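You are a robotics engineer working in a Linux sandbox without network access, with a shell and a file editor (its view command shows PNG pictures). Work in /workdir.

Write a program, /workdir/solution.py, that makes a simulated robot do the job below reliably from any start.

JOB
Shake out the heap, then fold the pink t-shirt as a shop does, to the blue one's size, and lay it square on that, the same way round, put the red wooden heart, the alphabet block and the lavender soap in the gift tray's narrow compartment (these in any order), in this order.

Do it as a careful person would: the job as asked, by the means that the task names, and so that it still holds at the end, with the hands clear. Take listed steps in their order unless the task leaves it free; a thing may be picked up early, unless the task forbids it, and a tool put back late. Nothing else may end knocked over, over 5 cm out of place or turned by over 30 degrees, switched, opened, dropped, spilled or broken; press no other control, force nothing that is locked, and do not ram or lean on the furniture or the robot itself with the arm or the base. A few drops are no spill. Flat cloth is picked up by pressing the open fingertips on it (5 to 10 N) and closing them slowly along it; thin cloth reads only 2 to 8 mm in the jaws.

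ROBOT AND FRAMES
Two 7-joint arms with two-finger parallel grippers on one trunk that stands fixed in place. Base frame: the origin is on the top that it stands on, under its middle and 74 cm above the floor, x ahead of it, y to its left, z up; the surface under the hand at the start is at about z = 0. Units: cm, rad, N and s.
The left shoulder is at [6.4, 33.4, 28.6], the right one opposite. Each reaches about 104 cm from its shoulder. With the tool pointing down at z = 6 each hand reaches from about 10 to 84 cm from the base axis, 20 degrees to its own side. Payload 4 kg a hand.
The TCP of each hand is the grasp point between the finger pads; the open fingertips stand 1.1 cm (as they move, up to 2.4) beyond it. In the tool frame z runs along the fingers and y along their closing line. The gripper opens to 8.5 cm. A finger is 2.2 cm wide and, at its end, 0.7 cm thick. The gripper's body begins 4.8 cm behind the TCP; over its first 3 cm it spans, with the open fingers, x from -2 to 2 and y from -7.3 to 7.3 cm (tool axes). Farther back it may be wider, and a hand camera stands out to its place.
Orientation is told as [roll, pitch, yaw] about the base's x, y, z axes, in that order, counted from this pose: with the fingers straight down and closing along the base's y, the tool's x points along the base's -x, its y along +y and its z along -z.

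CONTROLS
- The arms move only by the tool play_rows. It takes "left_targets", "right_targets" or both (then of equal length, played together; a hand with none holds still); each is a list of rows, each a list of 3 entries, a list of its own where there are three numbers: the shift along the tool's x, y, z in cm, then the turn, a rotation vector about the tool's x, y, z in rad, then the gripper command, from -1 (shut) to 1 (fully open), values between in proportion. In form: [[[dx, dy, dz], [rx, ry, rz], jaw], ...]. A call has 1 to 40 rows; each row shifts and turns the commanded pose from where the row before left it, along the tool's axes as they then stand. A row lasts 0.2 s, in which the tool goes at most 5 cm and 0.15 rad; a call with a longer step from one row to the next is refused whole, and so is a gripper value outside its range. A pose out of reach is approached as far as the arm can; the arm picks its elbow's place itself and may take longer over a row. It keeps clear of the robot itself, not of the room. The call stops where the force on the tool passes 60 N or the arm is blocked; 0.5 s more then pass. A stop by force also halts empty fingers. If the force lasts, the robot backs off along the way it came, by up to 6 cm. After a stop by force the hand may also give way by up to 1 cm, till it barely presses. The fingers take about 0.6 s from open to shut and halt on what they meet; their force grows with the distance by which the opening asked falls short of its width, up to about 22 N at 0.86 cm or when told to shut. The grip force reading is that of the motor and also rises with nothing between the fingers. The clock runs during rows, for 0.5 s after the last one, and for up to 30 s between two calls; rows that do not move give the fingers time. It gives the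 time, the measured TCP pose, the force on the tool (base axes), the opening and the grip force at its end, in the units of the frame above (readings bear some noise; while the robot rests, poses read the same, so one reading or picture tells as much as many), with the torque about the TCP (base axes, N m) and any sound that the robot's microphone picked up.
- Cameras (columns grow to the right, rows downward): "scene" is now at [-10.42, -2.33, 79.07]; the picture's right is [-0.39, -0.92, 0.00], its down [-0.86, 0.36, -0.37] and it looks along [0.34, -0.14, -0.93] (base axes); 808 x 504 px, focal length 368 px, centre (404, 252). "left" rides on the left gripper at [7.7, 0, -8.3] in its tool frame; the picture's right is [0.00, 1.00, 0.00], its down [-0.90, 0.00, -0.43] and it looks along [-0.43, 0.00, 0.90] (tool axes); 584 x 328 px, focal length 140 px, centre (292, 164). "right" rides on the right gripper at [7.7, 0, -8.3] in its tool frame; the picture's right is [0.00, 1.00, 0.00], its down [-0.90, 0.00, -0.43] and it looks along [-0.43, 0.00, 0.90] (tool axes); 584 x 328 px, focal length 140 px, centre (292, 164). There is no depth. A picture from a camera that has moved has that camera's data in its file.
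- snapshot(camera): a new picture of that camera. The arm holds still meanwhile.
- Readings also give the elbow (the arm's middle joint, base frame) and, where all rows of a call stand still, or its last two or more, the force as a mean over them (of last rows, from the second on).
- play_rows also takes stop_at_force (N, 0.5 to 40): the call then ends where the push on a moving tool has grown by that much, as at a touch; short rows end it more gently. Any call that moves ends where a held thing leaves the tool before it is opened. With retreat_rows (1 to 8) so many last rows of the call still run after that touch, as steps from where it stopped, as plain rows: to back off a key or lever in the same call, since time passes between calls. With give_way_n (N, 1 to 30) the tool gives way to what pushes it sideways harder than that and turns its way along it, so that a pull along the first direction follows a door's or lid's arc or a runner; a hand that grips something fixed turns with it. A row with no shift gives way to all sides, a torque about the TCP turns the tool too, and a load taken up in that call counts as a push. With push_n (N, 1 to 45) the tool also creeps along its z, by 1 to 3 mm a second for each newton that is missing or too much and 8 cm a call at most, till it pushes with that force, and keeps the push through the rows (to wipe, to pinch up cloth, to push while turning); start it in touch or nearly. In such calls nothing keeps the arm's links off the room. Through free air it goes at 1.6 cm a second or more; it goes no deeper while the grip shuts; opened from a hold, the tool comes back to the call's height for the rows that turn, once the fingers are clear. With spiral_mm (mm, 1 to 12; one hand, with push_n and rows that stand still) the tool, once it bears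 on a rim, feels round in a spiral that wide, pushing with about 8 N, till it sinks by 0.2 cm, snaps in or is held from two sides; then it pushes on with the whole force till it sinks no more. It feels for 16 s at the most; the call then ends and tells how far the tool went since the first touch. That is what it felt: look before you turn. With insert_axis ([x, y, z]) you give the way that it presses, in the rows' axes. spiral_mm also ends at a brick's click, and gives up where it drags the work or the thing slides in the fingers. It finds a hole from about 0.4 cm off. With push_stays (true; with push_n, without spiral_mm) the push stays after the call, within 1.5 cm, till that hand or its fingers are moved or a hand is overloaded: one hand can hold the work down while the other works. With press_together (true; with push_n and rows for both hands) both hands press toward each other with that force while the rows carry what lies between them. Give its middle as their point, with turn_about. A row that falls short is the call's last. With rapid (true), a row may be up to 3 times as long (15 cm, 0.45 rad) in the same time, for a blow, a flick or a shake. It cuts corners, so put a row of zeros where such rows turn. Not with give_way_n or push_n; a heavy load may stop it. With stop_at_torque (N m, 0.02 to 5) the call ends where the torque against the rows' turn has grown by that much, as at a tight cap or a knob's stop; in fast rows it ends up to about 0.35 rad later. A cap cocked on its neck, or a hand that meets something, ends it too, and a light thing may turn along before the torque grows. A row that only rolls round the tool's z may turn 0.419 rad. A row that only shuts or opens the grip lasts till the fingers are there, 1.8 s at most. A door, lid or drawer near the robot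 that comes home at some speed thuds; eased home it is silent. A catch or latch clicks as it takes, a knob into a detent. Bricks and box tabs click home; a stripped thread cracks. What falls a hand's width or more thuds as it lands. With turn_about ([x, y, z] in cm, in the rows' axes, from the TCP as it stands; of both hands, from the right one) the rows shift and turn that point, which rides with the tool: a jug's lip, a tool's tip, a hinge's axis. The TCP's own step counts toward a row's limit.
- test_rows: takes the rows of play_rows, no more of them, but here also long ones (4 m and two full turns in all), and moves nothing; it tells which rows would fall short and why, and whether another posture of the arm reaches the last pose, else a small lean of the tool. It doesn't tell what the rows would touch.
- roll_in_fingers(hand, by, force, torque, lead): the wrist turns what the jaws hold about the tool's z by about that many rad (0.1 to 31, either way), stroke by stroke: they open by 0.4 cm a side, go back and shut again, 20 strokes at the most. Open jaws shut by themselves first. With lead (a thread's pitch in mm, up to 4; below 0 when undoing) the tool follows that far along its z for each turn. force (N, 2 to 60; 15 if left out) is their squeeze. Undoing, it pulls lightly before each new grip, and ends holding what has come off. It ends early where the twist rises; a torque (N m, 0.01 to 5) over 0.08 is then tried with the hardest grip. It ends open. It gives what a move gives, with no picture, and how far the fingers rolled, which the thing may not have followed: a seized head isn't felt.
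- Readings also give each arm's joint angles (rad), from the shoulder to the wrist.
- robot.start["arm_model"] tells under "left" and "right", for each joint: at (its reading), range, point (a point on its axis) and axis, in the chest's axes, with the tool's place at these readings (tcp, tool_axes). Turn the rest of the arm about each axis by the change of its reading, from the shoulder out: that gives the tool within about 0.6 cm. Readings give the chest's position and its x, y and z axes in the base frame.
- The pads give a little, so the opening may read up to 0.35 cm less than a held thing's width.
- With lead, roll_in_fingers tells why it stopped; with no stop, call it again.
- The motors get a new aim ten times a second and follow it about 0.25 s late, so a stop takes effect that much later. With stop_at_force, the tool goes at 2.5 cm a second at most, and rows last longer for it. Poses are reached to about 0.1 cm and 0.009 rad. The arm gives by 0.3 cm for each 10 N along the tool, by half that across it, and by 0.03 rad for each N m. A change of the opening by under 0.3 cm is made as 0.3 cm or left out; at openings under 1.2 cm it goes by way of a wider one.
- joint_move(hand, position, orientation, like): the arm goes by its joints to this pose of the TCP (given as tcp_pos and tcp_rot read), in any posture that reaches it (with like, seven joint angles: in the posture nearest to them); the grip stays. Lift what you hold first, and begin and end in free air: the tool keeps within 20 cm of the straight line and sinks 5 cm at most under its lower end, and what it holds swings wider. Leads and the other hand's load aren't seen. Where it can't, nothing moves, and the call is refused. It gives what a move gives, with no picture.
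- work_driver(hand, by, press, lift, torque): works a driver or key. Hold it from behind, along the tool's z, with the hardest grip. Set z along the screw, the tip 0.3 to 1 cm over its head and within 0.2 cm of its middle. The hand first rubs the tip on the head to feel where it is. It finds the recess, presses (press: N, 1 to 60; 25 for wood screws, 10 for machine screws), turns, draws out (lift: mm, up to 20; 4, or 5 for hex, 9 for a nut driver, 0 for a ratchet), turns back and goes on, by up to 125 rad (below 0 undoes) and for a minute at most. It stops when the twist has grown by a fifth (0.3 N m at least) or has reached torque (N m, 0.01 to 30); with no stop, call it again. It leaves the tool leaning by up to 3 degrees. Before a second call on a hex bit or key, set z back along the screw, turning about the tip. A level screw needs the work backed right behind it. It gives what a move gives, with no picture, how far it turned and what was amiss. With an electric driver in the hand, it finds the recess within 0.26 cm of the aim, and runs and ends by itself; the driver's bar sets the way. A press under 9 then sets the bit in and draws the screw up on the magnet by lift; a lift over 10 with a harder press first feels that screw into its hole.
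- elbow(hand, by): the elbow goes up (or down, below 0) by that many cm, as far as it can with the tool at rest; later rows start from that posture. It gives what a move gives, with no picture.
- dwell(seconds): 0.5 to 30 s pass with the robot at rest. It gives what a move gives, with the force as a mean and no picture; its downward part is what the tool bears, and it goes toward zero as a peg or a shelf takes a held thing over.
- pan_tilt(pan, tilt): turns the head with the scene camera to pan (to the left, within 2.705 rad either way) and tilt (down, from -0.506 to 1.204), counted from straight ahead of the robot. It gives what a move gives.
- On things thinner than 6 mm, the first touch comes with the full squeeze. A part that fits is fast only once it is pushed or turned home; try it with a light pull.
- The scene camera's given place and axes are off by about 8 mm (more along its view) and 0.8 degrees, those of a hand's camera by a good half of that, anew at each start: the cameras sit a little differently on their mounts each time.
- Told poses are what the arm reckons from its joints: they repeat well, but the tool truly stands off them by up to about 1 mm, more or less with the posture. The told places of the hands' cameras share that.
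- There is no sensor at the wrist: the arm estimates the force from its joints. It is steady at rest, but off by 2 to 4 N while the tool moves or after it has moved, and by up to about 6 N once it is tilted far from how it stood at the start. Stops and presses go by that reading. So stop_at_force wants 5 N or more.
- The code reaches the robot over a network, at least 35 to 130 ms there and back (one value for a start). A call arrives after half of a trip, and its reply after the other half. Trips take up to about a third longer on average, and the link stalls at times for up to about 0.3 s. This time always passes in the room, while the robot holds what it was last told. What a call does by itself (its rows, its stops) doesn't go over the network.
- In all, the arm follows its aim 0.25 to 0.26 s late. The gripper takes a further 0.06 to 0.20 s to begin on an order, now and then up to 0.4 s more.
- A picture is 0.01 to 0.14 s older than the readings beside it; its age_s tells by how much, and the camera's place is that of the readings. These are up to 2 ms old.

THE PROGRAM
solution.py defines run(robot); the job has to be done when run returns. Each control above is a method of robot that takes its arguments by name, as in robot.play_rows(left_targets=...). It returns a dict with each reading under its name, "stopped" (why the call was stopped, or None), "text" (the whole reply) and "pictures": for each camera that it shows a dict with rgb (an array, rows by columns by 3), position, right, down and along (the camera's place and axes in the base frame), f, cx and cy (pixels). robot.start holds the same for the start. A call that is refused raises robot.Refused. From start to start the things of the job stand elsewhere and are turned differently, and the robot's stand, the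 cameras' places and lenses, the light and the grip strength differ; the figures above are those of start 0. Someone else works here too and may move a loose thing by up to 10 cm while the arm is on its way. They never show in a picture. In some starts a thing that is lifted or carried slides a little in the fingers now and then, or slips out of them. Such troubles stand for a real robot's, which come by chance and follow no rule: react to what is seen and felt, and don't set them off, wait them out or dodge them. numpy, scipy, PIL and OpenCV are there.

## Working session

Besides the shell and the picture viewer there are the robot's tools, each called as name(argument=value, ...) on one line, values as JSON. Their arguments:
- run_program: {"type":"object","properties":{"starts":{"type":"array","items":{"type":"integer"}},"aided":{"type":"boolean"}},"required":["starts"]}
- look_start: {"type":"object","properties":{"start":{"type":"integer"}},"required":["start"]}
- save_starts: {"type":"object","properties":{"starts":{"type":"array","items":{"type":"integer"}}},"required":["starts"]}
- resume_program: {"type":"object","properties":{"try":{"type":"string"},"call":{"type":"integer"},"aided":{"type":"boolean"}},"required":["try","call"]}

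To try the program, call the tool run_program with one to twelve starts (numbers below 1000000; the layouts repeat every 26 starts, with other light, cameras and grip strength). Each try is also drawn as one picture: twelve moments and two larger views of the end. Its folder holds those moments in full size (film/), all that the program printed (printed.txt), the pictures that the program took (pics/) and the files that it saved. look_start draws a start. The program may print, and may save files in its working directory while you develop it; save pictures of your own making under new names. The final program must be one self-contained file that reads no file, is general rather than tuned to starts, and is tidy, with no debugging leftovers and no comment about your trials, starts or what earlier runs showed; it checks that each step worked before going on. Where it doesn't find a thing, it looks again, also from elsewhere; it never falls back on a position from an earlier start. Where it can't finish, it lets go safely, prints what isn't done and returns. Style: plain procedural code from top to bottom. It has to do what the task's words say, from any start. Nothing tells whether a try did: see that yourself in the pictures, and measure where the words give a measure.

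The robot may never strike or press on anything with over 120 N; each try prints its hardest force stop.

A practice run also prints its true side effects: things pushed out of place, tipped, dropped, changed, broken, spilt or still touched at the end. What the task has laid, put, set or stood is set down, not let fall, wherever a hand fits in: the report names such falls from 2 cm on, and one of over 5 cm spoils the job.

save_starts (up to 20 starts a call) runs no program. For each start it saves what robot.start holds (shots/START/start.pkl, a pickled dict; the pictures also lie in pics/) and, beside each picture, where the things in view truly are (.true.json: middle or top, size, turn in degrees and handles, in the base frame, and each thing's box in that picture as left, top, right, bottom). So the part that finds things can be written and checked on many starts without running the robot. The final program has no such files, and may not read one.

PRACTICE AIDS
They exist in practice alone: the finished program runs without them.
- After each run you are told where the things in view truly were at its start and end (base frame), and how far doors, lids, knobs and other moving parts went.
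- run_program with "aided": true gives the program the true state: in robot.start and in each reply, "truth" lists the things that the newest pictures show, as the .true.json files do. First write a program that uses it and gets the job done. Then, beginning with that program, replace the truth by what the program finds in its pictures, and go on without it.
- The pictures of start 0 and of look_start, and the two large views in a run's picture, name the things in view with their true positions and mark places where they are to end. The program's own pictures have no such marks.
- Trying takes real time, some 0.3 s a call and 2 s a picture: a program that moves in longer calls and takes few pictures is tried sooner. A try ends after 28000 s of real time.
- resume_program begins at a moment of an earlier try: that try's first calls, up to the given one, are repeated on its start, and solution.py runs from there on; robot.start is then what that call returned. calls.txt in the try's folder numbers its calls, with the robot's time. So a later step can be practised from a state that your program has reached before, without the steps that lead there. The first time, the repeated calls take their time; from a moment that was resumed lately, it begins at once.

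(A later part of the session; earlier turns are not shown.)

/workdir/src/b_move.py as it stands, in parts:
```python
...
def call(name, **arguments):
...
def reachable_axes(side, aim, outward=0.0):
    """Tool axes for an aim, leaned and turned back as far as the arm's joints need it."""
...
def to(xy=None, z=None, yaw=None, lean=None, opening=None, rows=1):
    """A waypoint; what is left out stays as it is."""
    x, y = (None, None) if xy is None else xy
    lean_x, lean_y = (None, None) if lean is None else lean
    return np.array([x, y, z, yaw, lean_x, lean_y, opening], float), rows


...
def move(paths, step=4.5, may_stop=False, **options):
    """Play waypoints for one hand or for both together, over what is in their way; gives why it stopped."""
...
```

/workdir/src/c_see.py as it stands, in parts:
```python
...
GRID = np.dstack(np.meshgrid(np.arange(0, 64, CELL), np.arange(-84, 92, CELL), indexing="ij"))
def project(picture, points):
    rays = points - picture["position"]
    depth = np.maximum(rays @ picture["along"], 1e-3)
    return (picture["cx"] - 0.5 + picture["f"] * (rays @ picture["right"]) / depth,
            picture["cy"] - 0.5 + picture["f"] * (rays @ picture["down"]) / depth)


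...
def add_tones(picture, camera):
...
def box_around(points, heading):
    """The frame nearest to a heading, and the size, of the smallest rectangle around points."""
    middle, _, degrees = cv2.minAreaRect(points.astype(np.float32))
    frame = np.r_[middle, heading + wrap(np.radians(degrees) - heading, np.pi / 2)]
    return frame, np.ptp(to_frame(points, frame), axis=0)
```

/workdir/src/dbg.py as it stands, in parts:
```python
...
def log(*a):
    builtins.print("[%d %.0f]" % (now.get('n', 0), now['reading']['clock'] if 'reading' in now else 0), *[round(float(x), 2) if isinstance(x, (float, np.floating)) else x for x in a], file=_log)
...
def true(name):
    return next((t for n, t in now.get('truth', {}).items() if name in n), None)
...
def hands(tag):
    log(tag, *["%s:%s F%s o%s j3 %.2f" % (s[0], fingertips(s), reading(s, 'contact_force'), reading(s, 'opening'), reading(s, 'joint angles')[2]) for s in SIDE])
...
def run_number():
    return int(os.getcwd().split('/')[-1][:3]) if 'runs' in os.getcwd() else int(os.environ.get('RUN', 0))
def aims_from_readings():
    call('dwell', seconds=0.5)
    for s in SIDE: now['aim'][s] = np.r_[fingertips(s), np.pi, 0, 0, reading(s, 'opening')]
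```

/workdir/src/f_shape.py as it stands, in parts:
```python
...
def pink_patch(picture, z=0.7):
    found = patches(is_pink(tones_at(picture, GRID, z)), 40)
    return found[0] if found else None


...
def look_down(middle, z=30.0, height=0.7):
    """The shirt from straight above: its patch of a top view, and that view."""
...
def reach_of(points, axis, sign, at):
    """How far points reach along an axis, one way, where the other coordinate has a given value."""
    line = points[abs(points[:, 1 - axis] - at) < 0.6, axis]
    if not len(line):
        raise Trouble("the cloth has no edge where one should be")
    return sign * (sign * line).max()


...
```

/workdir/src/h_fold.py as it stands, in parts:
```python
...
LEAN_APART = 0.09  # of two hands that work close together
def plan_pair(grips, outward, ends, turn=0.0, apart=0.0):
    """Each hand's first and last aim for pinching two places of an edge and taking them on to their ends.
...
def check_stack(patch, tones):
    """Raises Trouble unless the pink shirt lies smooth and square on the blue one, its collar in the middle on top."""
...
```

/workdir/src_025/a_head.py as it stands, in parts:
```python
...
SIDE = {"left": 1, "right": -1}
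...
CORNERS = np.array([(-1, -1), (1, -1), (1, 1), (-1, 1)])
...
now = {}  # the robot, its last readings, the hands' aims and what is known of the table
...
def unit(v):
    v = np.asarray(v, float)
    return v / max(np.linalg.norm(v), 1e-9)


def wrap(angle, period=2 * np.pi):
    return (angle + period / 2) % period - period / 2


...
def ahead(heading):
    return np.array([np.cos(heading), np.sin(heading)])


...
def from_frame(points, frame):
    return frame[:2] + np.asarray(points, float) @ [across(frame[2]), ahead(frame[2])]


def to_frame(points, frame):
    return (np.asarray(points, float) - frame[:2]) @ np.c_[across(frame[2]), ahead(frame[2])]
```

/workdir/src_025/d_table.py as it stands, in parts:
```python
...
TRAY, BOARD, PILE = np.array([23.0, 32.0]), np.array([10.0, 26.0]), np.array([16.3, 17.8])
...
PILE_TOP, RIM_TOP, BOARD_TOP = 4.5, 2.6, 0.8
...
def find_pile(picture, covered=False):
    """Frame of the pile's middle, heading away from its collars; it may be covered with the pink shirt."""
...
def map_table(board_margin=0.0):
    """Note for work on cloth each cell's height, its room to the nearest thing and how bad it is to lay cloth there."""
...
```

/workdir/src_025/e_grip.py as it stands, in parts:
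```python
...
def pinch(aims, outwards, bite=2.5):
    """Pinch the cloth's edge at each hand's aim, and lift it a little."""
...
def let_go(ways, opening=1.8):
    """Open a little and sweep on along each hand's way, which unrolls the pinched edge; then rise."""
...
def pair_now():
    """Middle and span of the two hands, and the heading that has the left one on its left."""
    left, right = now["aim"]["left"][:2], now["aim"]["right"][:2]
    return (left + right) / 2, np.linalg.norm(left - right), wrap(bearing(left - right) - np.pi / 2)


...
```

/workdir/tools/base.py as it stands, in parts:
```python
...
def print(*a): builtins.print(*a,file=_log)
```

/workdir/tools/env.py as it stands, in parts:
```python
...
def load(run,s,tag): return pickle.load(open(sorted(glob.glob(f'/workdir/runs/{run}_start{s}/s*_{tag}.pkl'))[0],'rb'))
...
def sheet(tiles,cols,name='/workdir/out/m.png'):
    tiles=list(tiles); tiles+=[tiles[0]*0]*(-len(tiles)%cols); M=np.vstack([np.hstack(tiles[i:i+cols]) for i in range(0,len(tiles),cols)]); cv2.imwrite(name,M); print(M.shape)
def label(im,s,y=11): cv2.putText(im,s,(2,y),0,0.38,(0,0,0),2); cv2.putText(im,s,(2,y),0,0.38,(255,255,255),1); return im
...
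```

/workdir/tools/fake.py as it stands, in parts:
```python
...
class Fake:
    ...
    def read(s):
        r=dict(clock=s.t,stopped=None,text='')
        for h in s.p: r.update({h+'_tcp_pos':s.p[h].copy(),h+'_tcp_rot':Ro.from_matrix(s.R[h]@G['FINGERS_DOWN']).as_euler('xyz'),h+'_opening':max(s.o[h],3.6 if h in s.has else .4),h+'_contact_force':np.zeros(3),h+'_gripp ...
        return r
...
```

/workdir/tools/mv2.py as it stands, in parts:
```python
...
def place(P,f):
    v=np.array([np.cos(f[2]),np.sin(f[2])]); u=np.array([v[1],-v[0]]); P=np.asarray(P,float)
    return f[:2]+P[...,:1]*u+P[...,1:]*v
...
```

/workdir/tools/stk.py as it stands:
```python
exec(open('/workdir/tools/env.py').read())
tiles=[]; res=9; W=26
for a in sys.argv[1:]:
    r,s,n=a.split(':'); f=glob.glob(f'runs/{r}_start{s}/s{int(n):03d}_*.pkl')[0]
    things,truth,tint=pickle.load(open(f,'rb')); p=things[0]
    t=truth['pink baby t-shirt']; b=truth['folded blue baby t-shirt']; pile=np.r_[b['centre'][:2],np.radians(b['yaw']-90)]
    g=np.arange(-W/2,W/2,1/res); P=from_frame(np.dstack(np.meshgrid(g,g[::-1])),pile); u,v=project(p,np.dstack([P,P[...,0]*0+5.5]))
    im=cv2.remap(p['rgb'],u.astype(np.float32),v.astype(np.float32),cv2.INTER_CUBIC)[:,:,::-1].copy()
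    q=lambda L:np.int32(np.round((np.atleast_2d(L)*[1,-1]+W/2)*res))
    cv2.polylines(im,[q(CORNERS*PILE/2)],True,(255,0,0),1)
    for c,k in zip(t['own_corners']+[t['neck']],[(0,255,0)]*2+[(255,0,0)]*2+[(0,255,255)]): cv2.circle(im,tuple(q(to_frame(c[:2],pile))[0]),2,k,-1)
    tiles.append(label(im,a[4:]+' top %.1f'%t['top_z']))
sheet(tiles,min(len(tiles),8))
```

```bash
cd /workdir; python3 tools/stk.py 027:30:263 027:33:379 027:35:239 027:37:212 027:38:196 027:38:370 027:45:392 027:46:309 027:49:151 027:49:322 027:53:176 027:53:346 027:57:186 027:57:358 027:80:216 027:93:188 2>&1 | tail -3; cat tools/env.py
```

```text
(468, 1872, 3)
import glob,pickle,sys
for f in sorted(glob.glob('/workdir/src/[a-z]_*.py')): exec(open(f).read())
np.set_printoptions(precision=2,suppress=True,linewidth=200)
def load(run,s,tag): return pickle.load(open(sorted(glob.glob(f'/workdir/runs/{run}_start{s}/s*_{tag}.pkl'))[0],'rb'))
def rgb_view(p,z,box=(0,64,-84,92),res=4):
    X,Y=np.meshgrid(np.arange(box[1],box[0],-1/res),np.arange(box[3],box[2],-1/res),indexing='ij')
    u,v=project(p,np.dstack([X,Y,X*0+z])); return cv2.remap(p['rgb'],u.astype(np.float32),v.astype(np.float32),cv2.INTER_CUBIC)[:,:,::-1].copy()
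def px(P,box=(0,64,-84,92),res=4): P=np.atleast_2d(P); return np.int32(np.round(np.c_[(box[3]-P[:,1])*res,(box[1]-P[:,0])*res]))
def sheet(tiles,cols,name='/workdir/out/m.png'):
    tiles=list(tiles); tiles+=[tiles[0]*0]*(-len(tiles)%cols); M=np.vstack([np.hstack(tiles[i:i+cols]) for i in range(0,len(tiles),cols)]); cv2.imwrite(name,M); print(M.shape)
def label(im,s,y=11): cv2.putText(im,s,(2,y),0,0.38,(0,0,0),2); cv2.putText(im,s,(2,y),0,0.38,(255,255,255),1); return im
def tint15(st):
    now['tint']={}; ps=load('015',st,'survey')[0]; add_tones(ps[0],'left'); add_tones(ps[1],'right')
```

View /workdir/out/m.png

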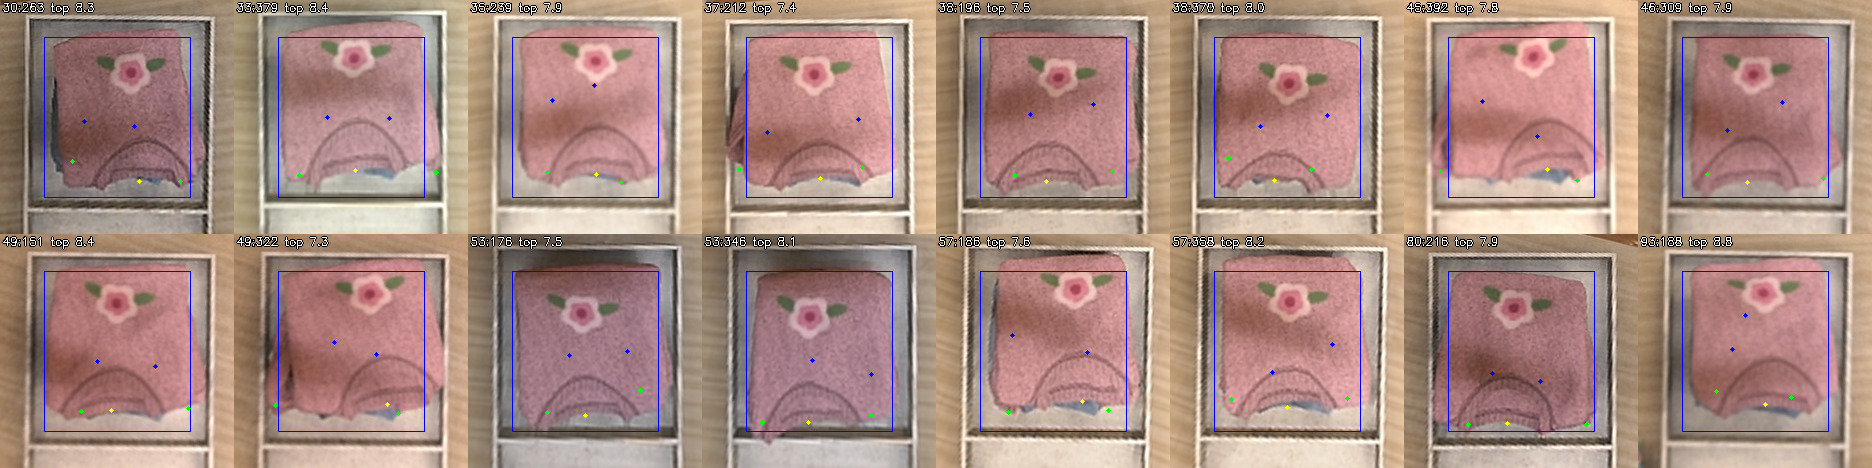

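```bash
cd /workdir; cat > tools/stt.py <<'E'
exec(open('/workdir/tools/env.py').read())
for k,a in enumerate(sys.argv[1:]):
    r,s,n=a.split(':'); f=glob.glob(f'runs/{r}_start{s}/s{int(n):03d}_*.pkl')[0]
    things,truth,tint=pickle.load(open(f,'rb')); p=things[0]
    t=truth['pink baby t-shirt']; b=truth['folded blue baby t-shirt']; pile=np.r_[b['centre'][:2],np.radians(b['yaw']-90)]
    if k==0: print(t,b,sep='\n')
    print(a,'pile',pile,'cam',to_frame(p['position'][:2],pile),'pink c',to_frame(t['centre'][:2],pile),'size',t.get('size'),'yaw',t.get('yaw'),b['yaw'],'neck',to_frame(t['neck'][:2],pile))
E
python3 tools/stt.py 027:30:263 027:33:379 027:35:239 027:37:212 027:38:196 027:38:370 027:45:392 027:46:309 027:49:151 027:49:322 027:53:176 027:53:346 027:57:186 027:57:358 027:80:216 027:93:188; grep -h "^\[[0-9 ]*\] pile" runs/027_start{30,33,35,37,38}/log.txt | cut -c1-200
```

```text
{'name': 'pink baby t-shirt', 'centre': [44.3, 36.2, 6.0], 'corners': [[51.9, 42.7, 6.0], [36.7, 43.9, 6.1], [36.1, 28.4, 4.7], [51.4, 29.1, 5.2]], 'top_z': 8.3, 'own_corners': [[35.1, 31.2, 5.1], [39.1, 42.7, 4.8], [43.3, 40.7, 6.7], [41.9, 35.3, 6.4]], 'lies_open': 0.27, 'neck': [35.8, 35.7, 4.7]}
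{'name': 'folded blue baby t-shirt', 'centre': [43.2, 37.0, 3.5], 'size': [16.3, 17.8, 2.0], 'yaw': 81.0, 'tilt': 0, 'foot_top_z': [2.5, 4.5]}
027:30:263 pile [43.2  37.   -0.16] cam [-0.8   5.08] pink c [0.62 1.21] size None yaw None 81.0 neck [ 2.44 -7.11]
027:33:379 pile [37.2  40.9   0.02] cam [0.21 9.79] pink c [0.64 2.19] size None yaw None 91.0 neck [ 0.4  -5.91]
027:35:239 pile [40.8  38.6  -0.23] cam [-1.12  7.45] pink c [0.5  2.27] size None yaw None 77.0 neck [ 1.24 -6.28]
027:37:212 pile [43.6  37.6  -0.09] cam [-0.36  4.83] pink c [-0.42  1.37] size None yaw None 85.0 neck [ 0.09 -6.82]
027:38:196 pile [38.3  40.9  -0.17] cam [-1.5  10.04] pink c [0.71 1.75] size None yaw None 80.0 neck [-0.77 -7.14]
027:38:370 pile [38.3  40.9  -0.17] cam [-1.56 10.03] pink c [-0.05  1.41] size None yaw None 80.0 neck [-1.4  -7.05]
027:45:392 pile [42.7  38.    0.12] cam [0.5 5.1] pink c [0.37 2.17] size None yaw None 97.0 neck [ 2.92 -5.8 ]
027:46:309 pile [40.1  45.8   0.23] cam [1.52 6.28] pink c [0.53 1.42] size None yaw None 103.0 neck [-0.84 -7.2 ]
027:49:151 pile [40.4 48.4  0.3] cam [1.8  4.14] pink c [0.56 1.5 ] size None yaw None 107.0 neck [-0.66 -6.6 ]
027:49:322 pile [40.4 48.4  0.3] cam [1.76 4.26] pink c [1.03 1.99] size None yaw None 107.0 neck [ 4.04 -5.94]
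027:53:176 pile [33.7  37.8   0.07] cam [ 0.62 14.24] pink c [0.52 1.77] size None yaw None 94.0 neck [ 0.   -7.12]
027:53:346 pile [33.7  37.9   0.07] cam [ 0.95 14.12] pink c [0.34 0.58] size None yaw None 94.0 neck [-1.26 -7.93]
027:57:186 pile [37.3  44.2   0.31] cam [3.18 9.2 ] pink c [1.18 2.35] size None yaw None 108.0 neck [ 3.24 -5.57]
027:57:358 pile [37.3  44.2   0.31] cam [3.12 9.01] pink c [0.68 2.09] size None yaw None 108.0 neck [-0.02 -6.2 ]
027:80:216 pile [42.6  18.    0.24] cam [1.3  4.45] pink c [-0.24  0.27] size None yaw None 104.0 neck [-1.6  -8.05]
027:93:188 pile [41.1  57.8  -0.09] cam [0.22 4.12] pink c [0.3  2.33] size None yaw None 85.0 neck [ 1.12 -5.92]
[251 482] pile [43.4 36.8 -0.1] {'name': 'folded blue baby t-shirt', 'centre': [43.2, 37.0, 3.5], 'size': [16.3, 17.8, 2.0], 'yaw': 81.0, 'tilt': 0, 'foot_top_z': [2.5, 4.5]}
[367 693] pile [37.8 40.8  0. ] {'name': 'folded blue baby t-shirt', 'centre': [37.2, 40.9, 3.5], 'size': [16.3, 17.8, 2.0], 'yaw': 91.0, 'tilt': 0, 'foot_top_z': [2.5, 4.5]}
[227 423] pile [41.  38.3 -0.3] {'name': 'folded blue baby t-shirt', 'centre': [40.8, 38.6, 3.5], 'size': [16.3, 17.8, 2.0], 'yaw': 77.0, 'tilt': 0, 'foot_top_z': [2.5, 4.5]}
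[200 381] pile [43.5 37.6 -0. ] {'name': 'folded blue baby t-shirt', 'centre': [43.6, 37.6, 3.5], 'size': [16.3, 17.8, 2.0], 'yaw': 85.0, 'tilt': 0, 'foot_top_z': [2.5, 4.5]}
[184 332] pile [38.3 40.8 -0.2] {'name': 'folded blue baby t-shirt', 'centre': [38.3, 40.9, 3.5], 'size': [16.3, 17.8, 2.0], 'yaw': 80.0, 'tilt': 0, 'foot_top_z': [2.5, 4.5]}
[358 677] pile [38.3 40.8 -0.2] {'name': 'folded blue baby t-shirt', 'centre': [38.3, 40.9, 3.5], 'size': [16.3, 17.8, 2.0], 'yaw': 80.0, 'tilt': 0, 'foot_top_z': [2.5, 4.5]}
```

```bash
cd /workdir; cat > tools/stt.py <<'E'
exec(open('/workdir/tools/env.py').read())
np.set_printoptions(precision=1,suppress=True,linewidth=200)
A=[]
for k,a in enumerate(sys.argv[1:]):
    r,s,n=a.split(':'); f=glob.glob(f'runs/{r}_start{s}/s{int(n):03d}_*.pkl')[0]
    things,truth,tint=pickle.load(open(f,'rb')); p=things[0]
    t=truth['pink baby t-shirt']; b=truth['folded blue baby t-shirt']; pile=np.r_[b['centre'][:2],np.radians(b['yaw']-90)]
    C=np.array(t['corners']); L=to_frame(C[:,:2],pile); o=np.argsort(np.arctan2(L[:,1],L[:,0])); L=np.c_[L,C[:,2]][o]; A.append(L)
    print(a,*L,'neck',to_frame(t['neck'][:2],pile))
print(np.mean(A,0)); print(np.std(A,0))
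E
python3 tools/stt.py 027:30:263 027:33:379 027:35:239 027:37:212 027:38:196 027:38:370 027:45:392 027:46:309 027:49:151 027:49:322 027:53:176 027:53:346 027:57:186 027:57:358 027:80:216 027:93:188; sed -n '/FOLDED/,/SIDES/p' runs/027_start35/log.txt | cut -c1-220 | tail -12
```

```text
027:30:263 [-5.8 -7.5  6.1] [ 9.6 -5.7  4.7] [6.5 9.3 5.2] [-7.   7.7  6. ] neck [ 2.4 -7.1]
027:33:379 [-6.7 -5.9  5.3] [10.1 -5.9  4.9] [8.  9.5 5.9] [-7.1  8.7  6. ] neck [ 0.4 -5.9]
027:35:239 [-7.  -5.8  5.5] [ 7.8 -6.6  5.7] [7.6 9.3 6.5] [-7.2  8.6  6.4] neck [ 1.2 -6.3]
027:37:212 [-7.6 -7.   5.9] [ 8.4 -5.3  5.9] [6.4 9.5 5.4] [-7.7  8.6  5.5] neck [ 0.1 -6.8]
027:38:196 [-6.7 -7.   6.3] [ 9.2 -5.5  5.5] [8.7 8.3 6.5] [-7.   9.3  5.9] neck [-0.8 -7.1]
027:38:370 [-7.4 -7.2  6.1] [ 7.  -7.2  5.4] [7.5 8.4 5.5] [-7.   9.   5.9] neck [-1.4 -7. ]
027:45:392 [-9.8 -6.2  5.5] [ 9.8 -5.6  5. ] [ 7.  10.4  5.9] [-6.7  9.   6.1] neck [ 2.9 -5.8]
027:46:309 [-6.8 -7.2  6.8] [ 9.7 -5.4  4.6] [7.9 8.3 6.2] [-6.9  8.8  5.7] neck [-0.8 -7.2]
027:49:151 [-5.4 -7.3  6.4] [ 9.7 -5.6  5.4] [7.7 8.9 6. ] [-6.4  9.   5.3] neck [-0.7 -6.6]
027:49:322 [-9.1 -6.7  5. ] [ 9.2 -6.1  3.8] [7.9 9.9 5.3] [-7.6  8.2  6. ] neck [ 4.  -5.9]
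027:53:176 [-7.2 -6.4  5.8] [ 8.7 -6.   5.5] [7.5 9.7 6. ] [-7.5  9.   5.5] neck [ 0.  -7.1]
027:53:346 [-8.  -7.1  5.3] [ 8.5 -6.3  5.1] [8.  7.9 6. ] [-6.9  8.   5.8] neck [-1.3 -7.9]
027:57:186 [-6.6 -6.2  5.4] [ 9.9 -5.3  4.1] [ 7.5 10.   4.9] [-5.9  9.4  5.6] neck [ 3.2 -5.6]
027:57:358 [-4.3 -7.8  6.2] [ 9.  -4.8  6.7] [ 6.5 10.1  5.8] [-7.   9.4  6.3] neck [-0.  -6.2]
027:80:216 [-8.9 -6.7  7.5] [ 7.9 -7.6  5.5] [7.  7.5 6. ] [-7.1  8.4  5.3] neck [-1.6 -8.1]
027:93:188 [-3.2 -7.4  6.6] [ 8.7 -4.5  6.3] [7.1 9.5 5.8] [-7.   9.   5.3] neck [ 1.1 -5.9]
[[-6.9 -6.8  6. ]
 [ 8.9 -5.8  5.3]
 [ 7.4  9.2  5.8]
 [-7.   8.8  5.8]]
[[1.6 0.6 0.6]
 [0.9 0.8 0.7]
 [0.6 0.8 0.4]
 [0.4 0.5 0.3]]
[215 399] FOLDED [36.8 -0.4  0.1] [15.3 34.4] 0.95 7.22 open 0.52 top 3.4
[215 399] pair 0.45 [19.7  4.   1.   1.6 -0.   0.1  0. ] [20.  -6.5  1.   1.6  0.  -0.1  0. ] tilt 0.03
[221 408] pinched tilt [ 1.1 -0.7] l:[22.3  4.1  1.7] F[-2.7  1.8 -0.5] o0.33 j3 -0.21 r:[22.7 -6.2  1.6] F[ 0.1  1.1 -0.5] o0.41 j3 -0.27
[222 412] turned l:[52.6  5.9  2.1] F[-0.4  2.9 -0.5] o0.33 j3 -0.04 r:[53.4 -4.5  1.9] F[2.  0.7 0.1] o0.41 j3 -0.06
[225 420] FOLDED [47.2  0.2  0.1] [15.3 17.6] 0.94 3.76 open 0.28 top 4.0
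[227 423] pile [41.  38.3 -0.3] {'name': 'folded blue baby t-shirt', 'centre': [40.8, 38.6, 3.5], 'size': [16.3, 17.8, 2.0], 'yaw': 77.0, 'tilt': 0, 'foot_top_z': [2.5, 4.5]}
[227 423] pair 0.24 [37.9  4.6  1.   4.8 -0.   0.1  0. ] [39.  -5.6  1.   1.7  0.  -0.1  0. ] tilt 0.0
[233 433] pinched tilt [  2.8 -11.3] l:[40.4  4.9  2. ] F[-4.4  2.3 -1. ] o0.52 j3 0.62 r:[41.7 -5.3  2. ] F[-0.6 -0.5 -0.9] o0.78 j3 -0.09
[236 442] packet laid l:[48.6 41.5  5.7] F[-3.4  2.2  8. ] o0.52 j3 0.71 r:[45.8 31.9  5.8] F[-0.3 -1.6  2.3] o0.78 j3 0.11
[239 450] SIDES [ 1.   1.1 -0.1 -0.7]
```

```bash
cd /workdir; ls runs/027_start35 | head -80 | tr '\n' ' '; ls runs/027_start35/film; cat tools/big.py
```

```text
calls.txt film film.png log.txt n049.now n239.now pics printed.txt s015_survey.pkl s017_down.pkl s031_hover.pkl s039_hover.pkl s041_hover.pkl s049_hover.pkl s051_down.pkl s065_rope.pkl s087_rope.pkl s102_rope.pkl s122_hover.pkl s124_down.pkl s143_down.pkl s161_down.pkl s178_down.pkl s195_down.pkl s205_down.pkl s215_down.pkl s225_down.pkl s227_hover.pkl s239_down.pkl s241_hover.pkl s249_hover.pkl s251_hover.pkl s259_hover.pkl s261_hover.pkl s263_hover.pkl s267_near.pkl s277_hover.pkl s279_hover.pkl s281_hover.pkl s285_near.pkl s295_hover.pkl s297_hover.pkl s299_hover.pkl s303_near.pkl s313_hover.pkl s315_end.pkl s315_hover.pkl solution.py 00_0s.png
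01_27s.png
02_60s.png
03_86s.png
04_111s.png
05_141s.png
06_192s.png
07_241s.png
08_305s.png
09_381s.png
10_505s.png
11_604s.png
exec(open('/workdir/tools/env.py').read())
tiles=[]; res=7; W=44
for a in sys.argv[2:]:
    s,n=a.split(':'); f=glob.glob(f'runs/{sys.argv[1]}_start{s}/s{int(n):03d}_*.pkl')[0]
    things,truth,tint=pickle.load(open(f,'rb')); p=things[0]; t=truth['pink baby t-shirt']; c=t['centre']
    B=(c[0]-W/2,c[0]+W/2,c[1]-W/2,c[1]+W/2); im=cv2.resize(rgb_view(p,.7,B,res),(W*res,W*res))
    for q,k in zip(t['own_corners']+[t['neck']],[(0,255,0)]*2+[(255,0,0)]*2+[(0,255,255)]): cv2.circle(im,tuple(px(np.array(q[:2]),B,res)[0]),2,k,-1)
    tiles.append(label(im,a))
sheet(tiles,6)
```

```bash
cd /workdir; cat > tools/stp.py <<'E'
exec(open('/workdir/tools/env.py').read())
import re
np.set_printoptions(precision=1,suppress=True,linewidth=200)
def tr(r,s,n):
    things,truth,tint=pickle.load(open(glob.glob(f'runs/{r}_start{s}/s{int(n):03d}_*.pkl')[0],'rb')); return things[0],truth
tiles=[]; res=8; W=26; rows=[]
def tile(p,t,fr,z,lab,flip=False):
    g=np.arange(-W/2,W/2,1/res); P=from_frame(np.dstack(np.meshgrid(g,g[::-1])),fr); u,v=project(p,np.dstack([P,P[...,0]*0+z]))
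    im=cv2.remap(p['rgb'],u.astype(np.float32),v.astype(np.float32),cv2.INTER_CUBIC)[:,:,::-1].copy()
    q=lambda L:np.int32(np.round((np.atleast_2d(L)*[1,-1]+W/2)*res))
    cv2.polylines(im,[q(CORNERS*PILE/2)],True,(255,0,0),1)
    for c,k in zip(t['own_corners']+[t['neck']],[(0,255,0)]*2+[(255,0,0)]*2+[(0,255,255)]): cv2.circle(im,tuple(q(to_frame(c[:2],fr))[0]),2,k,-1)
    if flip: im=im[::-1].copy()
    return label(im,lab)
for a in sys.argv[1:]:
    r,s,n=a.split(':'); L=open(f'runs/{r}_start{s}/log.txt').read().split('\n')
    F=[(int(re.match(r'\[(\d+)',l).group(1)),l) for l in L if 'FOLDED' in l and int(re.match(r'\[(\d+)',l).group(1))<int(n)]
    out=[]
    for (m,l),k in zip(F[-2:],(0,1)):
        fr=np.array(re.findall(r'\[([-\d. ]+)\]',l)[1].split(),float); p,truth=tr(r,s,m); t=truth['pink baby t-shirt']
        H=to_frame(np.array(t['own_corners'])[:2,:2],fr); out+= [np.sort(H[:,0])]
        if k: top=tile(p,t,fr,2,a[4:],True); nk=to_frame(t['neck'][:2],fr)[0]
    p,truth=tr(r,s,n); t=truth['pink baby t-shirt']; b=truth['folded blue baby t-shirt']; pile=np.r_[b['centre'][:2],np.radians(b['yaw']-90)]
    out+=[np.sort(to_frame(np.array(t['own_corners'])[:2,:2],pile)[:,0]),[nk,to_frame(t['neck'][:2],pile)[0]]]
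    rows.append(np.concatenate(out)); print(a,*map(np.array,out))
    tiles.append(np.vstack([top,tile(p,t,pile,6,'')]))
print(np.mean(rows,0),np.std(rows,0)); sheet(tiles,min(8,len(tiles)))
E
python3 tools/stp.py 027:30:263 027:33:379 027:35:239 027:37:212 027:38:196 027:38:370 027:45:392 027:46:309 027:49:151 027:49:322 027:53:176 027:53:346 027:57:186 027:57:358 027:80:216 027:93:188
```

```text
027:30:263 [-3.5  1.9] [-3.3  2. ] [-5.  7.] [1.  2.4]
027:33:379 [-3.5  2.1] [-3.9  2.1] [-5.8  9.5] [-0.8  0.4]
027:35:239 [-4.7  1.4] [-4.   3.1] [-4.2  4. ] [0.3 1.2]
027:37:212 [-3.   3.9] [-3.   3.1] [-8.9  4.8] [-1.1  0.1]
027:38:196 [-3.8  3.6] [-4.2  4.1] [-4.2  6.5] [-1.  -0.8]
027:38:370 [-5.1  2.5] [-6.   2.7] [-6.5  2.7] [-1.6 -1.4]
027:45:392 [-3.6  2.6] [-4.3  2.3] [-9.   6.2] [1.  2.9]
027:46:309 [-3.6  2.9] [-4.4  3.5] [-5.4  7.6] [-1.2 -0.8]
027:49:151 [-3.1  3.2] [-2.9  3.3] [-4.   7.9] [-0.8 -0.7]
027:49:322 [-5.5  3. ] [-5.7  3.1] [-8.4  5.2] [1.1 4. ]
027:53:176 [-4.8  3.9] [-3.9  4.2] [-4.2  6.1] [-0.1  0. ]
027:53:346 [-3.5  2.8] [-3.7  2.7] [-6.4  5.8] [-2.4 -1.3]
027:57:186 [-5.5  1. ] [-4.8  2.1] [-4.9  6.1] [0.8 3.2]
027:57:358 [-4.2  2.3] [-4.8  1.8] [-6.3  6.7] [-1.1 -0. ]
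027:80:216 [-3.6  2.4] [-3.8  3.3] [-5.8  7.3] [-0.9 -1.6]
027:93:188 [-3.1  2.8] [-3.5  3.4] [-4.3  4. ] [0.  1.1]
[-4.   2.6 -4.1  2.9 -5.8  6.1 -0.4  0.6] [0.8 0.8 0.8 0.7 1.6 1.6 1.  1.7]
(832, 1664, 3)
```

View /workdir/out/m.png

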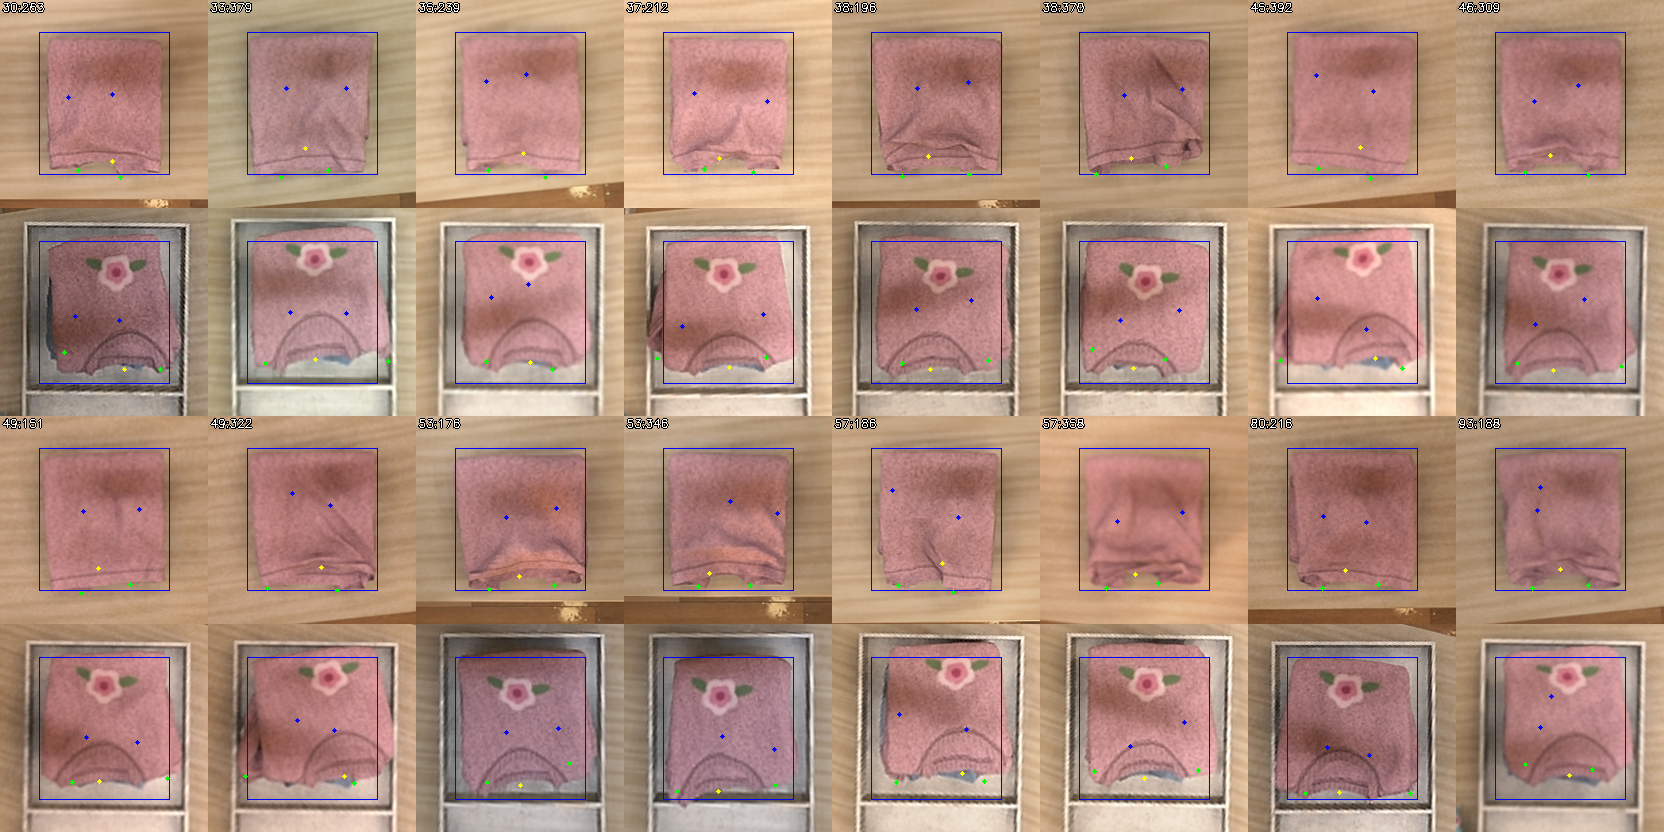

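```bash
cd /workdir; for s in 30 35 37 38 46 49 53 57 80 93; do echo "== $s"; grep -E "FOLDED|\] pile|packet laid|STACKED" runs/027_start$s/log.txt | cut -c1-110 | head -5; done; cat tools/build.sh tools/cap.py; ls tools
```

```text
== 30
[239 457] FOLDED [36.5 -2.3 -0. ] [14.8 34.3] 0.94 7.7 open 0.51 top 4.1
[249 479] FOLDED [46.1 -2.5 -0. ] [14.5 17.3] 0.97 4.03 open 0.26 top 3.7
[251 482] pile [43.4 36.8 -0.1] {'name': 'folded blue baby t-shirt', 'centre': [43.2, 37.0, 3.5], 'size': [16.
[260 500] packet laid l:[50.2 40.7  5.6] F[-1.9  1.   5.5] o0.43 j3 0.42 r:[48.8 31.1  5.9] F[-4.   0.3  4.1] 
[281 546] STACKED beyond [ 1.7  0.5 -0.9 -0.5] fill 0.84 print 8.69 collar [ 2.5 -3. ] 0.12 pleats 0.0 {'name'
== 35
[215 399] FOLDED [36.8 -0.4  0.1] [15.3 34.4] 0.95 7.22 open 0.52 top 3.4
[225 420] FOLDED [47.2  0.2  0.1] [15.3 17.6] 0.94 3.76 open 0.28 top 4.0
[227 423] pile [41.  38.3 -0.3] {'name': 'folded blue baby t-shirt', 'centre': [40.8, 38.6, 3.5], 'size': [16.
[236 442] packet laid l:[48.6 41.5  5.7] F[-3.4  2.2  8. ] o0.52 j3 0.71 r:[45.8 31.9  5.8] F[-0.3 -1.6  2.3] 
[239 450] STACKED beyond [ 1.   1.1 -0.1 -0.7] fill 0.87 print 7.38 collar [ 1.2 -1.5] 0.09 pleats 0.0 {'name'
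== 37
[188 358] FOLDED [35.6  1.3  0. ] [15.3 34.5] 0.94 8.43 open 0.53 top 3.4
[198 378] FOLDED [44.9  1.5 -0. ] [15.  16.8] 0.96 5.34 open 0.26 top 3.9
[200 381] pile [43.5 37.6 -0. ] {'name': 'folded blue baby t-shirt', 'centre': [43.6, 37.6, 3.5], 'size': [16.
[209 400] packet laid l:[50.  42.   5.7] F[0.1 1.4 4.1] o0.31 j3 0.09 r:[49.4 32.4  5.8] F[-4.5 -3.   4.1] o0.
[230 446] STACKED beyond [ 0.7  0.9  2.4 -1. ] fill 0.83 print 9.5 collar [-0.5 -2.8] 0.12 pleats 0.12 {'name'
== 38
[172 310] FOLDED [36.2  0.5  0. ] [16.5 34. ] 0.92 9.82 open 0.55 top 2.6
[182 329] FOLDED [46.   0.7 -0. ] [16.5 17. ] 0.95 6.36 open 0.28 top 3.9
[184 332] pile [38.3 40.8 -0.2] {'name': 'folded blue baby t-shirt', 'centre': [38.3, 40.9, 3.5], 'size': [16.
[193 354] packet laid l:[45.1 45.   5.7] F[-3.8  0.6  4.9] o0.72 j3 0.29 r:[42.7 34.1  5.6] F[-2.   0.3  4.9] 
[214 404] STACKED beyond [ 1.5  0.6 -0.3 -0.1] fill 0.91 print 8.0 collar [ 0.  -3.2] 0.1 pleats 0.0 {'name': 
== 46
[285 527] FOLDED [35.1  3.9  0. ] [15.2 33.8] 0.97 8.57 open 0.52 top 3.4
[295 546] FOLDED [44.8  4.   0. ] [15.5 17. ] 0.96 4.45 open 0.26 top 3.7
[297 550] pile [40.2 45.5  0.2] {'name': 'folded blue baby t-shirt', 'centre': [40.1, 45.8, 3.5], 'size': [16.
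[306 568] packet laid l:[45.2 51.7  5.6] F[-4.5  0.5  8.2] o0.67 j3 -0.07 r:[47.2 41.6  5.9] F[-1.6 -1.1  7.1]
[327 611] STACKED beyond [ 1.4  0.5 -0.3  0.2] fill 0.83 print 7.5 collar [-1.  -2.5] 0.08 pleats 0.0 {'name':
== 49
[127 241] FOLDED [34.9  4.5 -0.1] [15.6 34.2] 0.94 10.43 open 0.53 top 3.4
[137 260] FOLDED [44.9  4.  -0. ] [15.6 17.5] 0.95 5.74 open 0.28 top 3.4
[139 264] pile [40.5 48.2  0.3] {'name': 'folded blue baby t-shirt', 'centre': [40.3, 48.4, 3.5], 'size': [16.
[148 282] packet laid l:[45.4 54.8  5.8] F[-3.7 -0.2  4.7] o0.68 j3 0.26 r:[48.1 44.8  6. ] F[-0.2 -1.7  3.5] 
[169 325] STACKED beyond [ 1.8  1.   0.3 -0.9] fill 0.84 print 8.25 collar [-0.5 -2.2] 0.1 pleats 0.0 {'name':
== 53
[152 289] FOLDED [34.3 -3.4 -0. ] [16.6 34.1] 0.94 8.57 open 0.57 top 2.9
[162 309] FOLDED [43.2 -3.5  0. ] [17. 17.] 0.92 6.02 open 0.28 top 3.5
[164 311] pile [33.7 37.7  0. ] {'name': 'folded blue baby t-shirt', 'centre': [33.7, 37.8, 3.5], 'size': [16.
[173 329] packet laid l:[39.3 43.8  5.7] F[-1.9 -0.2  8.3] o0.6 j3 0.60 r:[39.8 32.   5.8] F[-1.6  0.9  5.7] o
[194 379] STACKED beyond [1.5 1.1 0.4 0.1] fill 0.81 print 7.75 collar [ 0.2 -3. ] 0.09 pleats 0.0 {'name': 'p
== 57
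[162 304] FOLDED [35.3  2.1  0.1] [15.2 33.9] 0.92 9.44 open 0.50 top 3.6
[172 323] FOLDED [45.8  3.   0. ] [14.9 18.1] 0.94 4.92 open 0.27 top 3.9
[174 326] pile [37.9 44.1  0.3] {'name': 'folded blue baby t-shirt', 'centre': [37.2, 44.1, 3.5], 'size': [16.
[183 344] packet laid l:[43.3 50.7  5.6] F[-1.2 -0.2  3.9] o0.4 j3 0.55 r:[45.8 41.4  6. ] F[-0.9 -2.   6.3] o
[204 386] STACKED beyond [ 1.5  1.6 -0.9 -1.1] fill 0.86 print 7.88 collar [ 3.2 -1. ] 0.09 pleats 0.0 {'name'
== 80
[192 373] FOLDED [ 36.6 -18.1  -0. ] [15.5 34.9] 0.94 8.37 open 0.54 top 3.2
[202 394] FOLDED [ 47.2 -18.5  -0. ] [16.5 17.5] 0.94 4.65 open 0.29 top 3.6
[204 396] pile [42.7 18.1  0.2] {'name': 'folded blue baby t-shirt', 'centre': [42.6, 18.0, 3.5], 'size': [16.
[213 414] packet laid l:[47.9 25.   5.6] F[-3.8 -2.   6.5] o0.52 j3 0.40 r:[50.4 14.1  5.7] F[-1.6 -1.   0.8] 
[234 469] STACKED beyond [ 0.6 -0.1  1.8  0.7] fill 0.86 print 12.31 collar [-1.8 -3. ] 0.14 pleats 0.06 {'nam
== 93
[164 322] FOLDED [36.  17.5  0. ] [15.2 34.3] 0.95 14.68 open 0.52 top 4.4
[174 342] FOLDED [46.2 17.8  0.1] [15.5 17.6] 0.91 5.33 open 0.26 top 4.9
[176 345] pile [41.5 57.6 -0.1] {'name': 'folded blue baby t-shirt', 'centre': [41.1, 57.8, 3.5], 'size': [16.
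[185 363] packet laid l:[48.3 62.1  5.7] F[-3.1 -0.7  3.9] o0.65 j3 0.22 r:[47.  52.   6.2] F[0.  0.1 2.3] o0.
[206 409] STACKED beyond [ 1.3  1.3 -0.4 -0.8] fill 0.85 print 6.56 collar [ 1.5 -1.5] 0.08 pleats 0.0 {'name'
#!/bin/bash
# build.sh [extra_file] : development build with logging
cd /workdir; (for f in src/[a-z]_*.py src/dbg.py $1; do cat $f; echo; echo; done) > solution.py; python3 -c "import ast;ast.parse(open('solution.py').read())" && wc -l solution.py
TIME_FOR_SHIRT = 640
_attempt = attempt
def attempt(what, seconds, step, *a):
    done = []
    _attempt(what, seconds, lambda *b: (step(*b), done.append(1)), *a)
    if not done and 'folding' in what: raise Trouble('cap')
base.py
big.py
build.sh
cal.py
cal2.py
cap.py
e1.py
e10.py
e11.py
e2.py
e3.py
e4.py
e5.py
e6.py
e7.py
e8.py
e9.py
env.py
fake.py
fk.sh
fold.py
fq.py
hemq.py
kin.py
lay_sheet.py
layouts.py
lg.py
mont.py
mv.py
mv2.py
mv3.py
notch.py
notch2.py
p1.py
pv.py
r1.py
rq.py
rq2.py
sheet0.py
st.py
states.py
stk.py
stp.py
stt.py
sub.py
sv.py
t1.py
t2.py
t3.py
t4.py
t5.py
vis.py
x1.py
x2.py
xv.py
```

```bash
cd /workdir; cat tools/x2.py | head -40; cat tools/xv.py; sed -n 125,150p runs/027_start49/calls.txt | cut -c1-120; ls runs/027_start49/*.now runs/027_start37/*.now
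```

```text
FOLD_LINE = 7.7
def end_grips(points, frame, end, inset=2.3):
    local = to_frame(points, frame)
    level = end * (end * local[:, 1]).max() - end * 4
    sides = [reach_of(local, 0, sign, level) - sign * inset for sign in (-1, 1)]
    return np.array([(x, reach_of(local, 1, end, x)) for x in sides])
def lift_end(points, frame, end, pile, bite):
    edge = end_grips(points, frame, end); local = to_frame(points, frame)
    turn = wrap(pile[2] - frame[2])
    pinch_pair(from_frame(edge, frame), end * ahead(frame[2]), from_frame(edge * [1, 0], pile), turn, bite, LEAN_APART)
    held = {side: to_frame(now["aim"][side][:2], frame) for side in SIDE}
    yaws = {side: now["aim"][side][3] + turn for side in SIDE}
    hang = np.mean([end * p[1] for p in held.values()]) + (-end * local[:, 1]).max()
    move({side: [to(from_frame(held[side] - [0, end * along * hang], frame), up * hang + z, rows=2)
                 for along, up, z in ((0.05, 0.25, 0), (0.25, 0.6, 0), (0.6, 0.95, 0), (0.8, 1.0, 7))] for side in SIDE})
    mid = (local[:, 0].max() + local[:, 0].min()) / 2
    log('hang', hang, held)
    return {s: held[s][0] - mid for s in SIDE}, yaws, hang
def pile_path(xs, yaws, pile, steps):
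    paths = {side: [to(from_frame([xs[side], y], pile), PILE_TOP + z, yaws[side],
                       LEAN_APART * np.sign(xs[side]) * across(pile[2]) + lean * ahead(pile[2]), rows=2) for y, z, lean in steps] for side in SIDE}
    move({side: path[:1] for side, path in paths.items()}, step=3)
    call('snapshot', camera='scene')
    move({side: path[1:] for side, path in paths.items()})
    hands('laid')
def lay_steps(way, last, hang, drag, lean, z=1.0):
    return [(last - way * (back * (hang + drag)), z + up * hang, way * lean * (1 - back)) for back, up in ((1, 1.25), (1, 0.92), (0.72, 0.78), (0.45, 0.52), (0.2, 0.22), (0, 0))]
def report(pile):
    points = GRID[look_down(pile[:2], 22, PILE_TOP + 1.5)[0]]
    local = to_frame(points, pile); log('STACKED', local.min(0), local.max(0), true('pink'))
    move({'left': [to(from_frame([-16, 0], pile), 12, np.pi / 2 * 3 + pile[2], 0.6 * -across(pile[2]), OPEN)]})
    keep('side', {k: v for k, v in look('left').items() if k != 'tones'})
def run(robot):
    now.update(robot=robot, reading=robot.start, aim={}, n=138)
    now['tint'] = pickle.load(open('/workdir/runs/017_start17/s138_down.pkl', 'rb'))[2]
    aims_from_readings()
    now.update(pile=np.array([39.3, 38.1, 0.29]), board=np.array([34.4, -27.4, 0.5]), off_table=GRID[..., 0] > 55, shirt=np.array([37., -2]))
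    map_table(now['board'])
    patch, tones = look_down(now['shirt']); frame = fit(patch, SHIRT)[0]; points = GRID[patch]
    variant = 'DE'[(run_number() - 22) % 2]
# xv.py runs... : strip/packet/stacked top views + side view
exec(open('/workdir/tools/env.py').read())
tiles=[]
for r in sys.argv[1:]:
    d=glob.glob(f'runs/{r}*')[0]; fs=sorted(glob.glob(d+'/s*_down.pkl'))[-2:]; row=[]
    for f in fs:
        things,truth,tint=pickle.load(open(f,'rb')); p=things[0]; t=truth['pink baby t-shirt']; c=t['centre']; W=30 if t['lies_open']<.4 else 40
        row.append(label(cv2.resize(rgb_view(p,c[2],(c[0]-W/2,c[0]+W/2,c[1]-W/2,c[1]+W/2),10),(280,280)),f"{r} {f[-13:-4]} {t['lies_open']} top {t['top_z']}"))
    s=sorted(glob.glob(d+'/s*_side.pkl'))
    row.append(cv2.resize(pickle.load(open(s[-1],'rb'))[0][0]['rgb'][20:230,172:412,::-1],(320,280),interpolation=cv2.INTER_CUBIC) if s else np.zeros((280,320,3),np.uint8))
    tiles.append(np.hstack(row))
sheet(tiles,2)
125 237.1 s play_rows
126 240.7 s play_rows
127 240.8 s snapshot
128 244.9 s play_rows
129 245.0 s snapshot
130 245.1 s snapshot
131 246.3 s play_rows
132 248.3 s play_rows
133 249.4 s play_rows
134 253.0 s play_rows
135 256.1 s play_rows
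136 259.9 s play_rows
137 259.9 s snapshot
138 263.5 s play_rows
139 263.6 s snapshot
140 268.4 s play_rows
141 268.5 s snapshot
142 268.5 s snapshot
143 269.9 s play_rows
144 271.8 s play_rows
145 272.8 s play_rows
146 275.0 s play_rows
147 279.7 s play_rows
148 282.3 s play_rows
149 285.6 s play_rows
150 289.9 s play_rows
runs/027_start37/n039.now
runs/027_start49/n039.now
```

```bash
cd /workdir; cat > tools/x3.py <<'E'
import json, glob, re
def peek(tag):
    r = call('snapshot', camera='scene'); t = true('pink'); mid, span, h = pair_now(); fr = np.r_[mid, h]
    C = np.array(t['own_corners'] + [t['neck']]); L = np.c_[to_frame(C[:, :2], fr), C[:, 2]]
    log('PEEK', tag, 'z %.1f' % now['aim']['left'][2], 'hem', *L[:2], 'sleeves', *L[2:4], 'neck', L[4])
def stack_x(points, frame, size, V):
    pile, local = now["pile"], to_frame(points, frame)
    sides = [reach_of(local, 0, sign, local[:, 1].min() + 4) - sign * V.get('inset', 2.3) for sign in (-1, 1)]
    edge = np.array([(x, reach_of(local, 1, -1, x)) for x in sides])
    aims = plan_pair(from_frame(edge, frame), -ahead(frame[2]), from_frame(edge * [1, -1], pile), wrap(pile[2] - frame[2]), LEAN_APART)
    for side, (first, last) in aims.items():
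        way = -reachable_axes(side, last)[:, 2]
        first[4:6] = unit(way[:2]) * min(np.arccos(min(way[2], 1)), 0.45)
    pinch({side: aims[side][0] for side in SIDE}, {side: -ahead(frame[2]) for side in SIDE}, V.get('bite', 2.4))
    held = {side: to_frame(now["aim"][side][:2], frame) for side in SIDE}
    hang = size[1] / 2 - np.mean([place[1] for place in held.values()])
    k = V.get('spread', 1.0); P = V.get('peek')
    lift = {side: [to(from_frame(held[side] * [k, 1] + [0, along * hang], frame), up * hang, rows=V.get('rows', 2))
                 for along, up in V.get('lift', ((0.05, 0.25), (0.25, 0.6), (0.6, 0.95), (0.8, 1.45)))] for side in SIDE}
    lay = V.get('lay', ((1, 1.25), (1, 0.92), (0.72, 0.78), (0.45, 0.52), (0.2, 0.22), (0, 0)))
    paths = {side: [to(from_frame([held[side][0] * k - V.get('left', 0) * (0.3 + 0.7 * min(back, 1)), hang - size[1] / 2 + V.get('far', 0.3) - back * (hang + V.get('drag', 1.5))], pile),
                       PILE_TOP + 1 + up * hang, aims[side][1][3], rows=V.get('rows', 2)) for back, up in lay] for side in SIDE}
    now["shirt"] = pile[:2]
    if V.get('once'):
        move({side: lift[side] + paths[side] for side in SIDE}, step=V.get('step', 4.5), **({'rapid': True} if V.get('step', 0) > 5 else {}))
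    else:
        if P:
            move({s: p[:3] for s, p in lift.items()}); peek('lifting'); move({s: p[3:] for s, p in lift.items()}); peek('lifted')
        else: move(lift)
        move({side: path[:1] for side, path in paths.items()}, step=V.get('step', 3))
        if P:
            peek('arrived'); call('dwell', seconds=1); peek('waited')
            for j in range(1, len(lay)):
                move({side: path[j:j + 1] for side, path in paths.items()}); peek('lay%d' % j)
        else: move({side: path[1:] for side, path in paths.items()})
    hands('packet laid')
    let_go({side: ahead(pile[2]) for side in SIDE}, 2.4)
def run(robot):
    start = os.getcwd().split('start')[-1]; X = json.load(open('/workdir/variants.json')); V = X['v'][(run_number() - X['first']) % len(X['v'])]
    src = '/workdir/runs/027_start' + start; n = {'49': 137, '37': 198, '57': 172, '80': 202, '38': 182}[start]
    now.update(pickle.load(open(sorted(glob.glob(src + '/n*.now'))[0], 'rb'))); now.update(robot=robot, reading=robot.start, n=n + 2, deadline=1e9)
    aims_from_readings(); log('VARIANT', V)
    now['pile'] = np.array(re.search(r'\] pile \[([-\d. ]+)\]', open(src + '/log.txt').read()).group(1).split(), float)
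    pic = pickle.load(open(src + '/s%03d_hover.pkl' % (n + 2), 'rb'))[0][0]; now['pile'] = find_pile(add_tones(pic, 'left')); map_table()
    things = pickle.load(open(src + '/s%03d_down.pkl' % n, 'rb'))[0]
    patch = pink_patch(add_tones(things[0], things[1]), 1.5); frame, size = box_around(GRID[patch], 0); log('FOLDED', frame, size)
    stack_x(GRID[patch], frame, size, V)
    try: check_stack(*look_down(now["pile"][:2], 26, PILE_TOP + 0.8))
    except Trouble as e: log('TROUBLE', e)
E
echo '{"first":28,"v":[{"peek":1}]}' > variants.json; tools/build.sh tools/x3.py; ls runs | cut -c1-3 | sort -u | tail -2
```

```text
1656 solution.py
026
027
```

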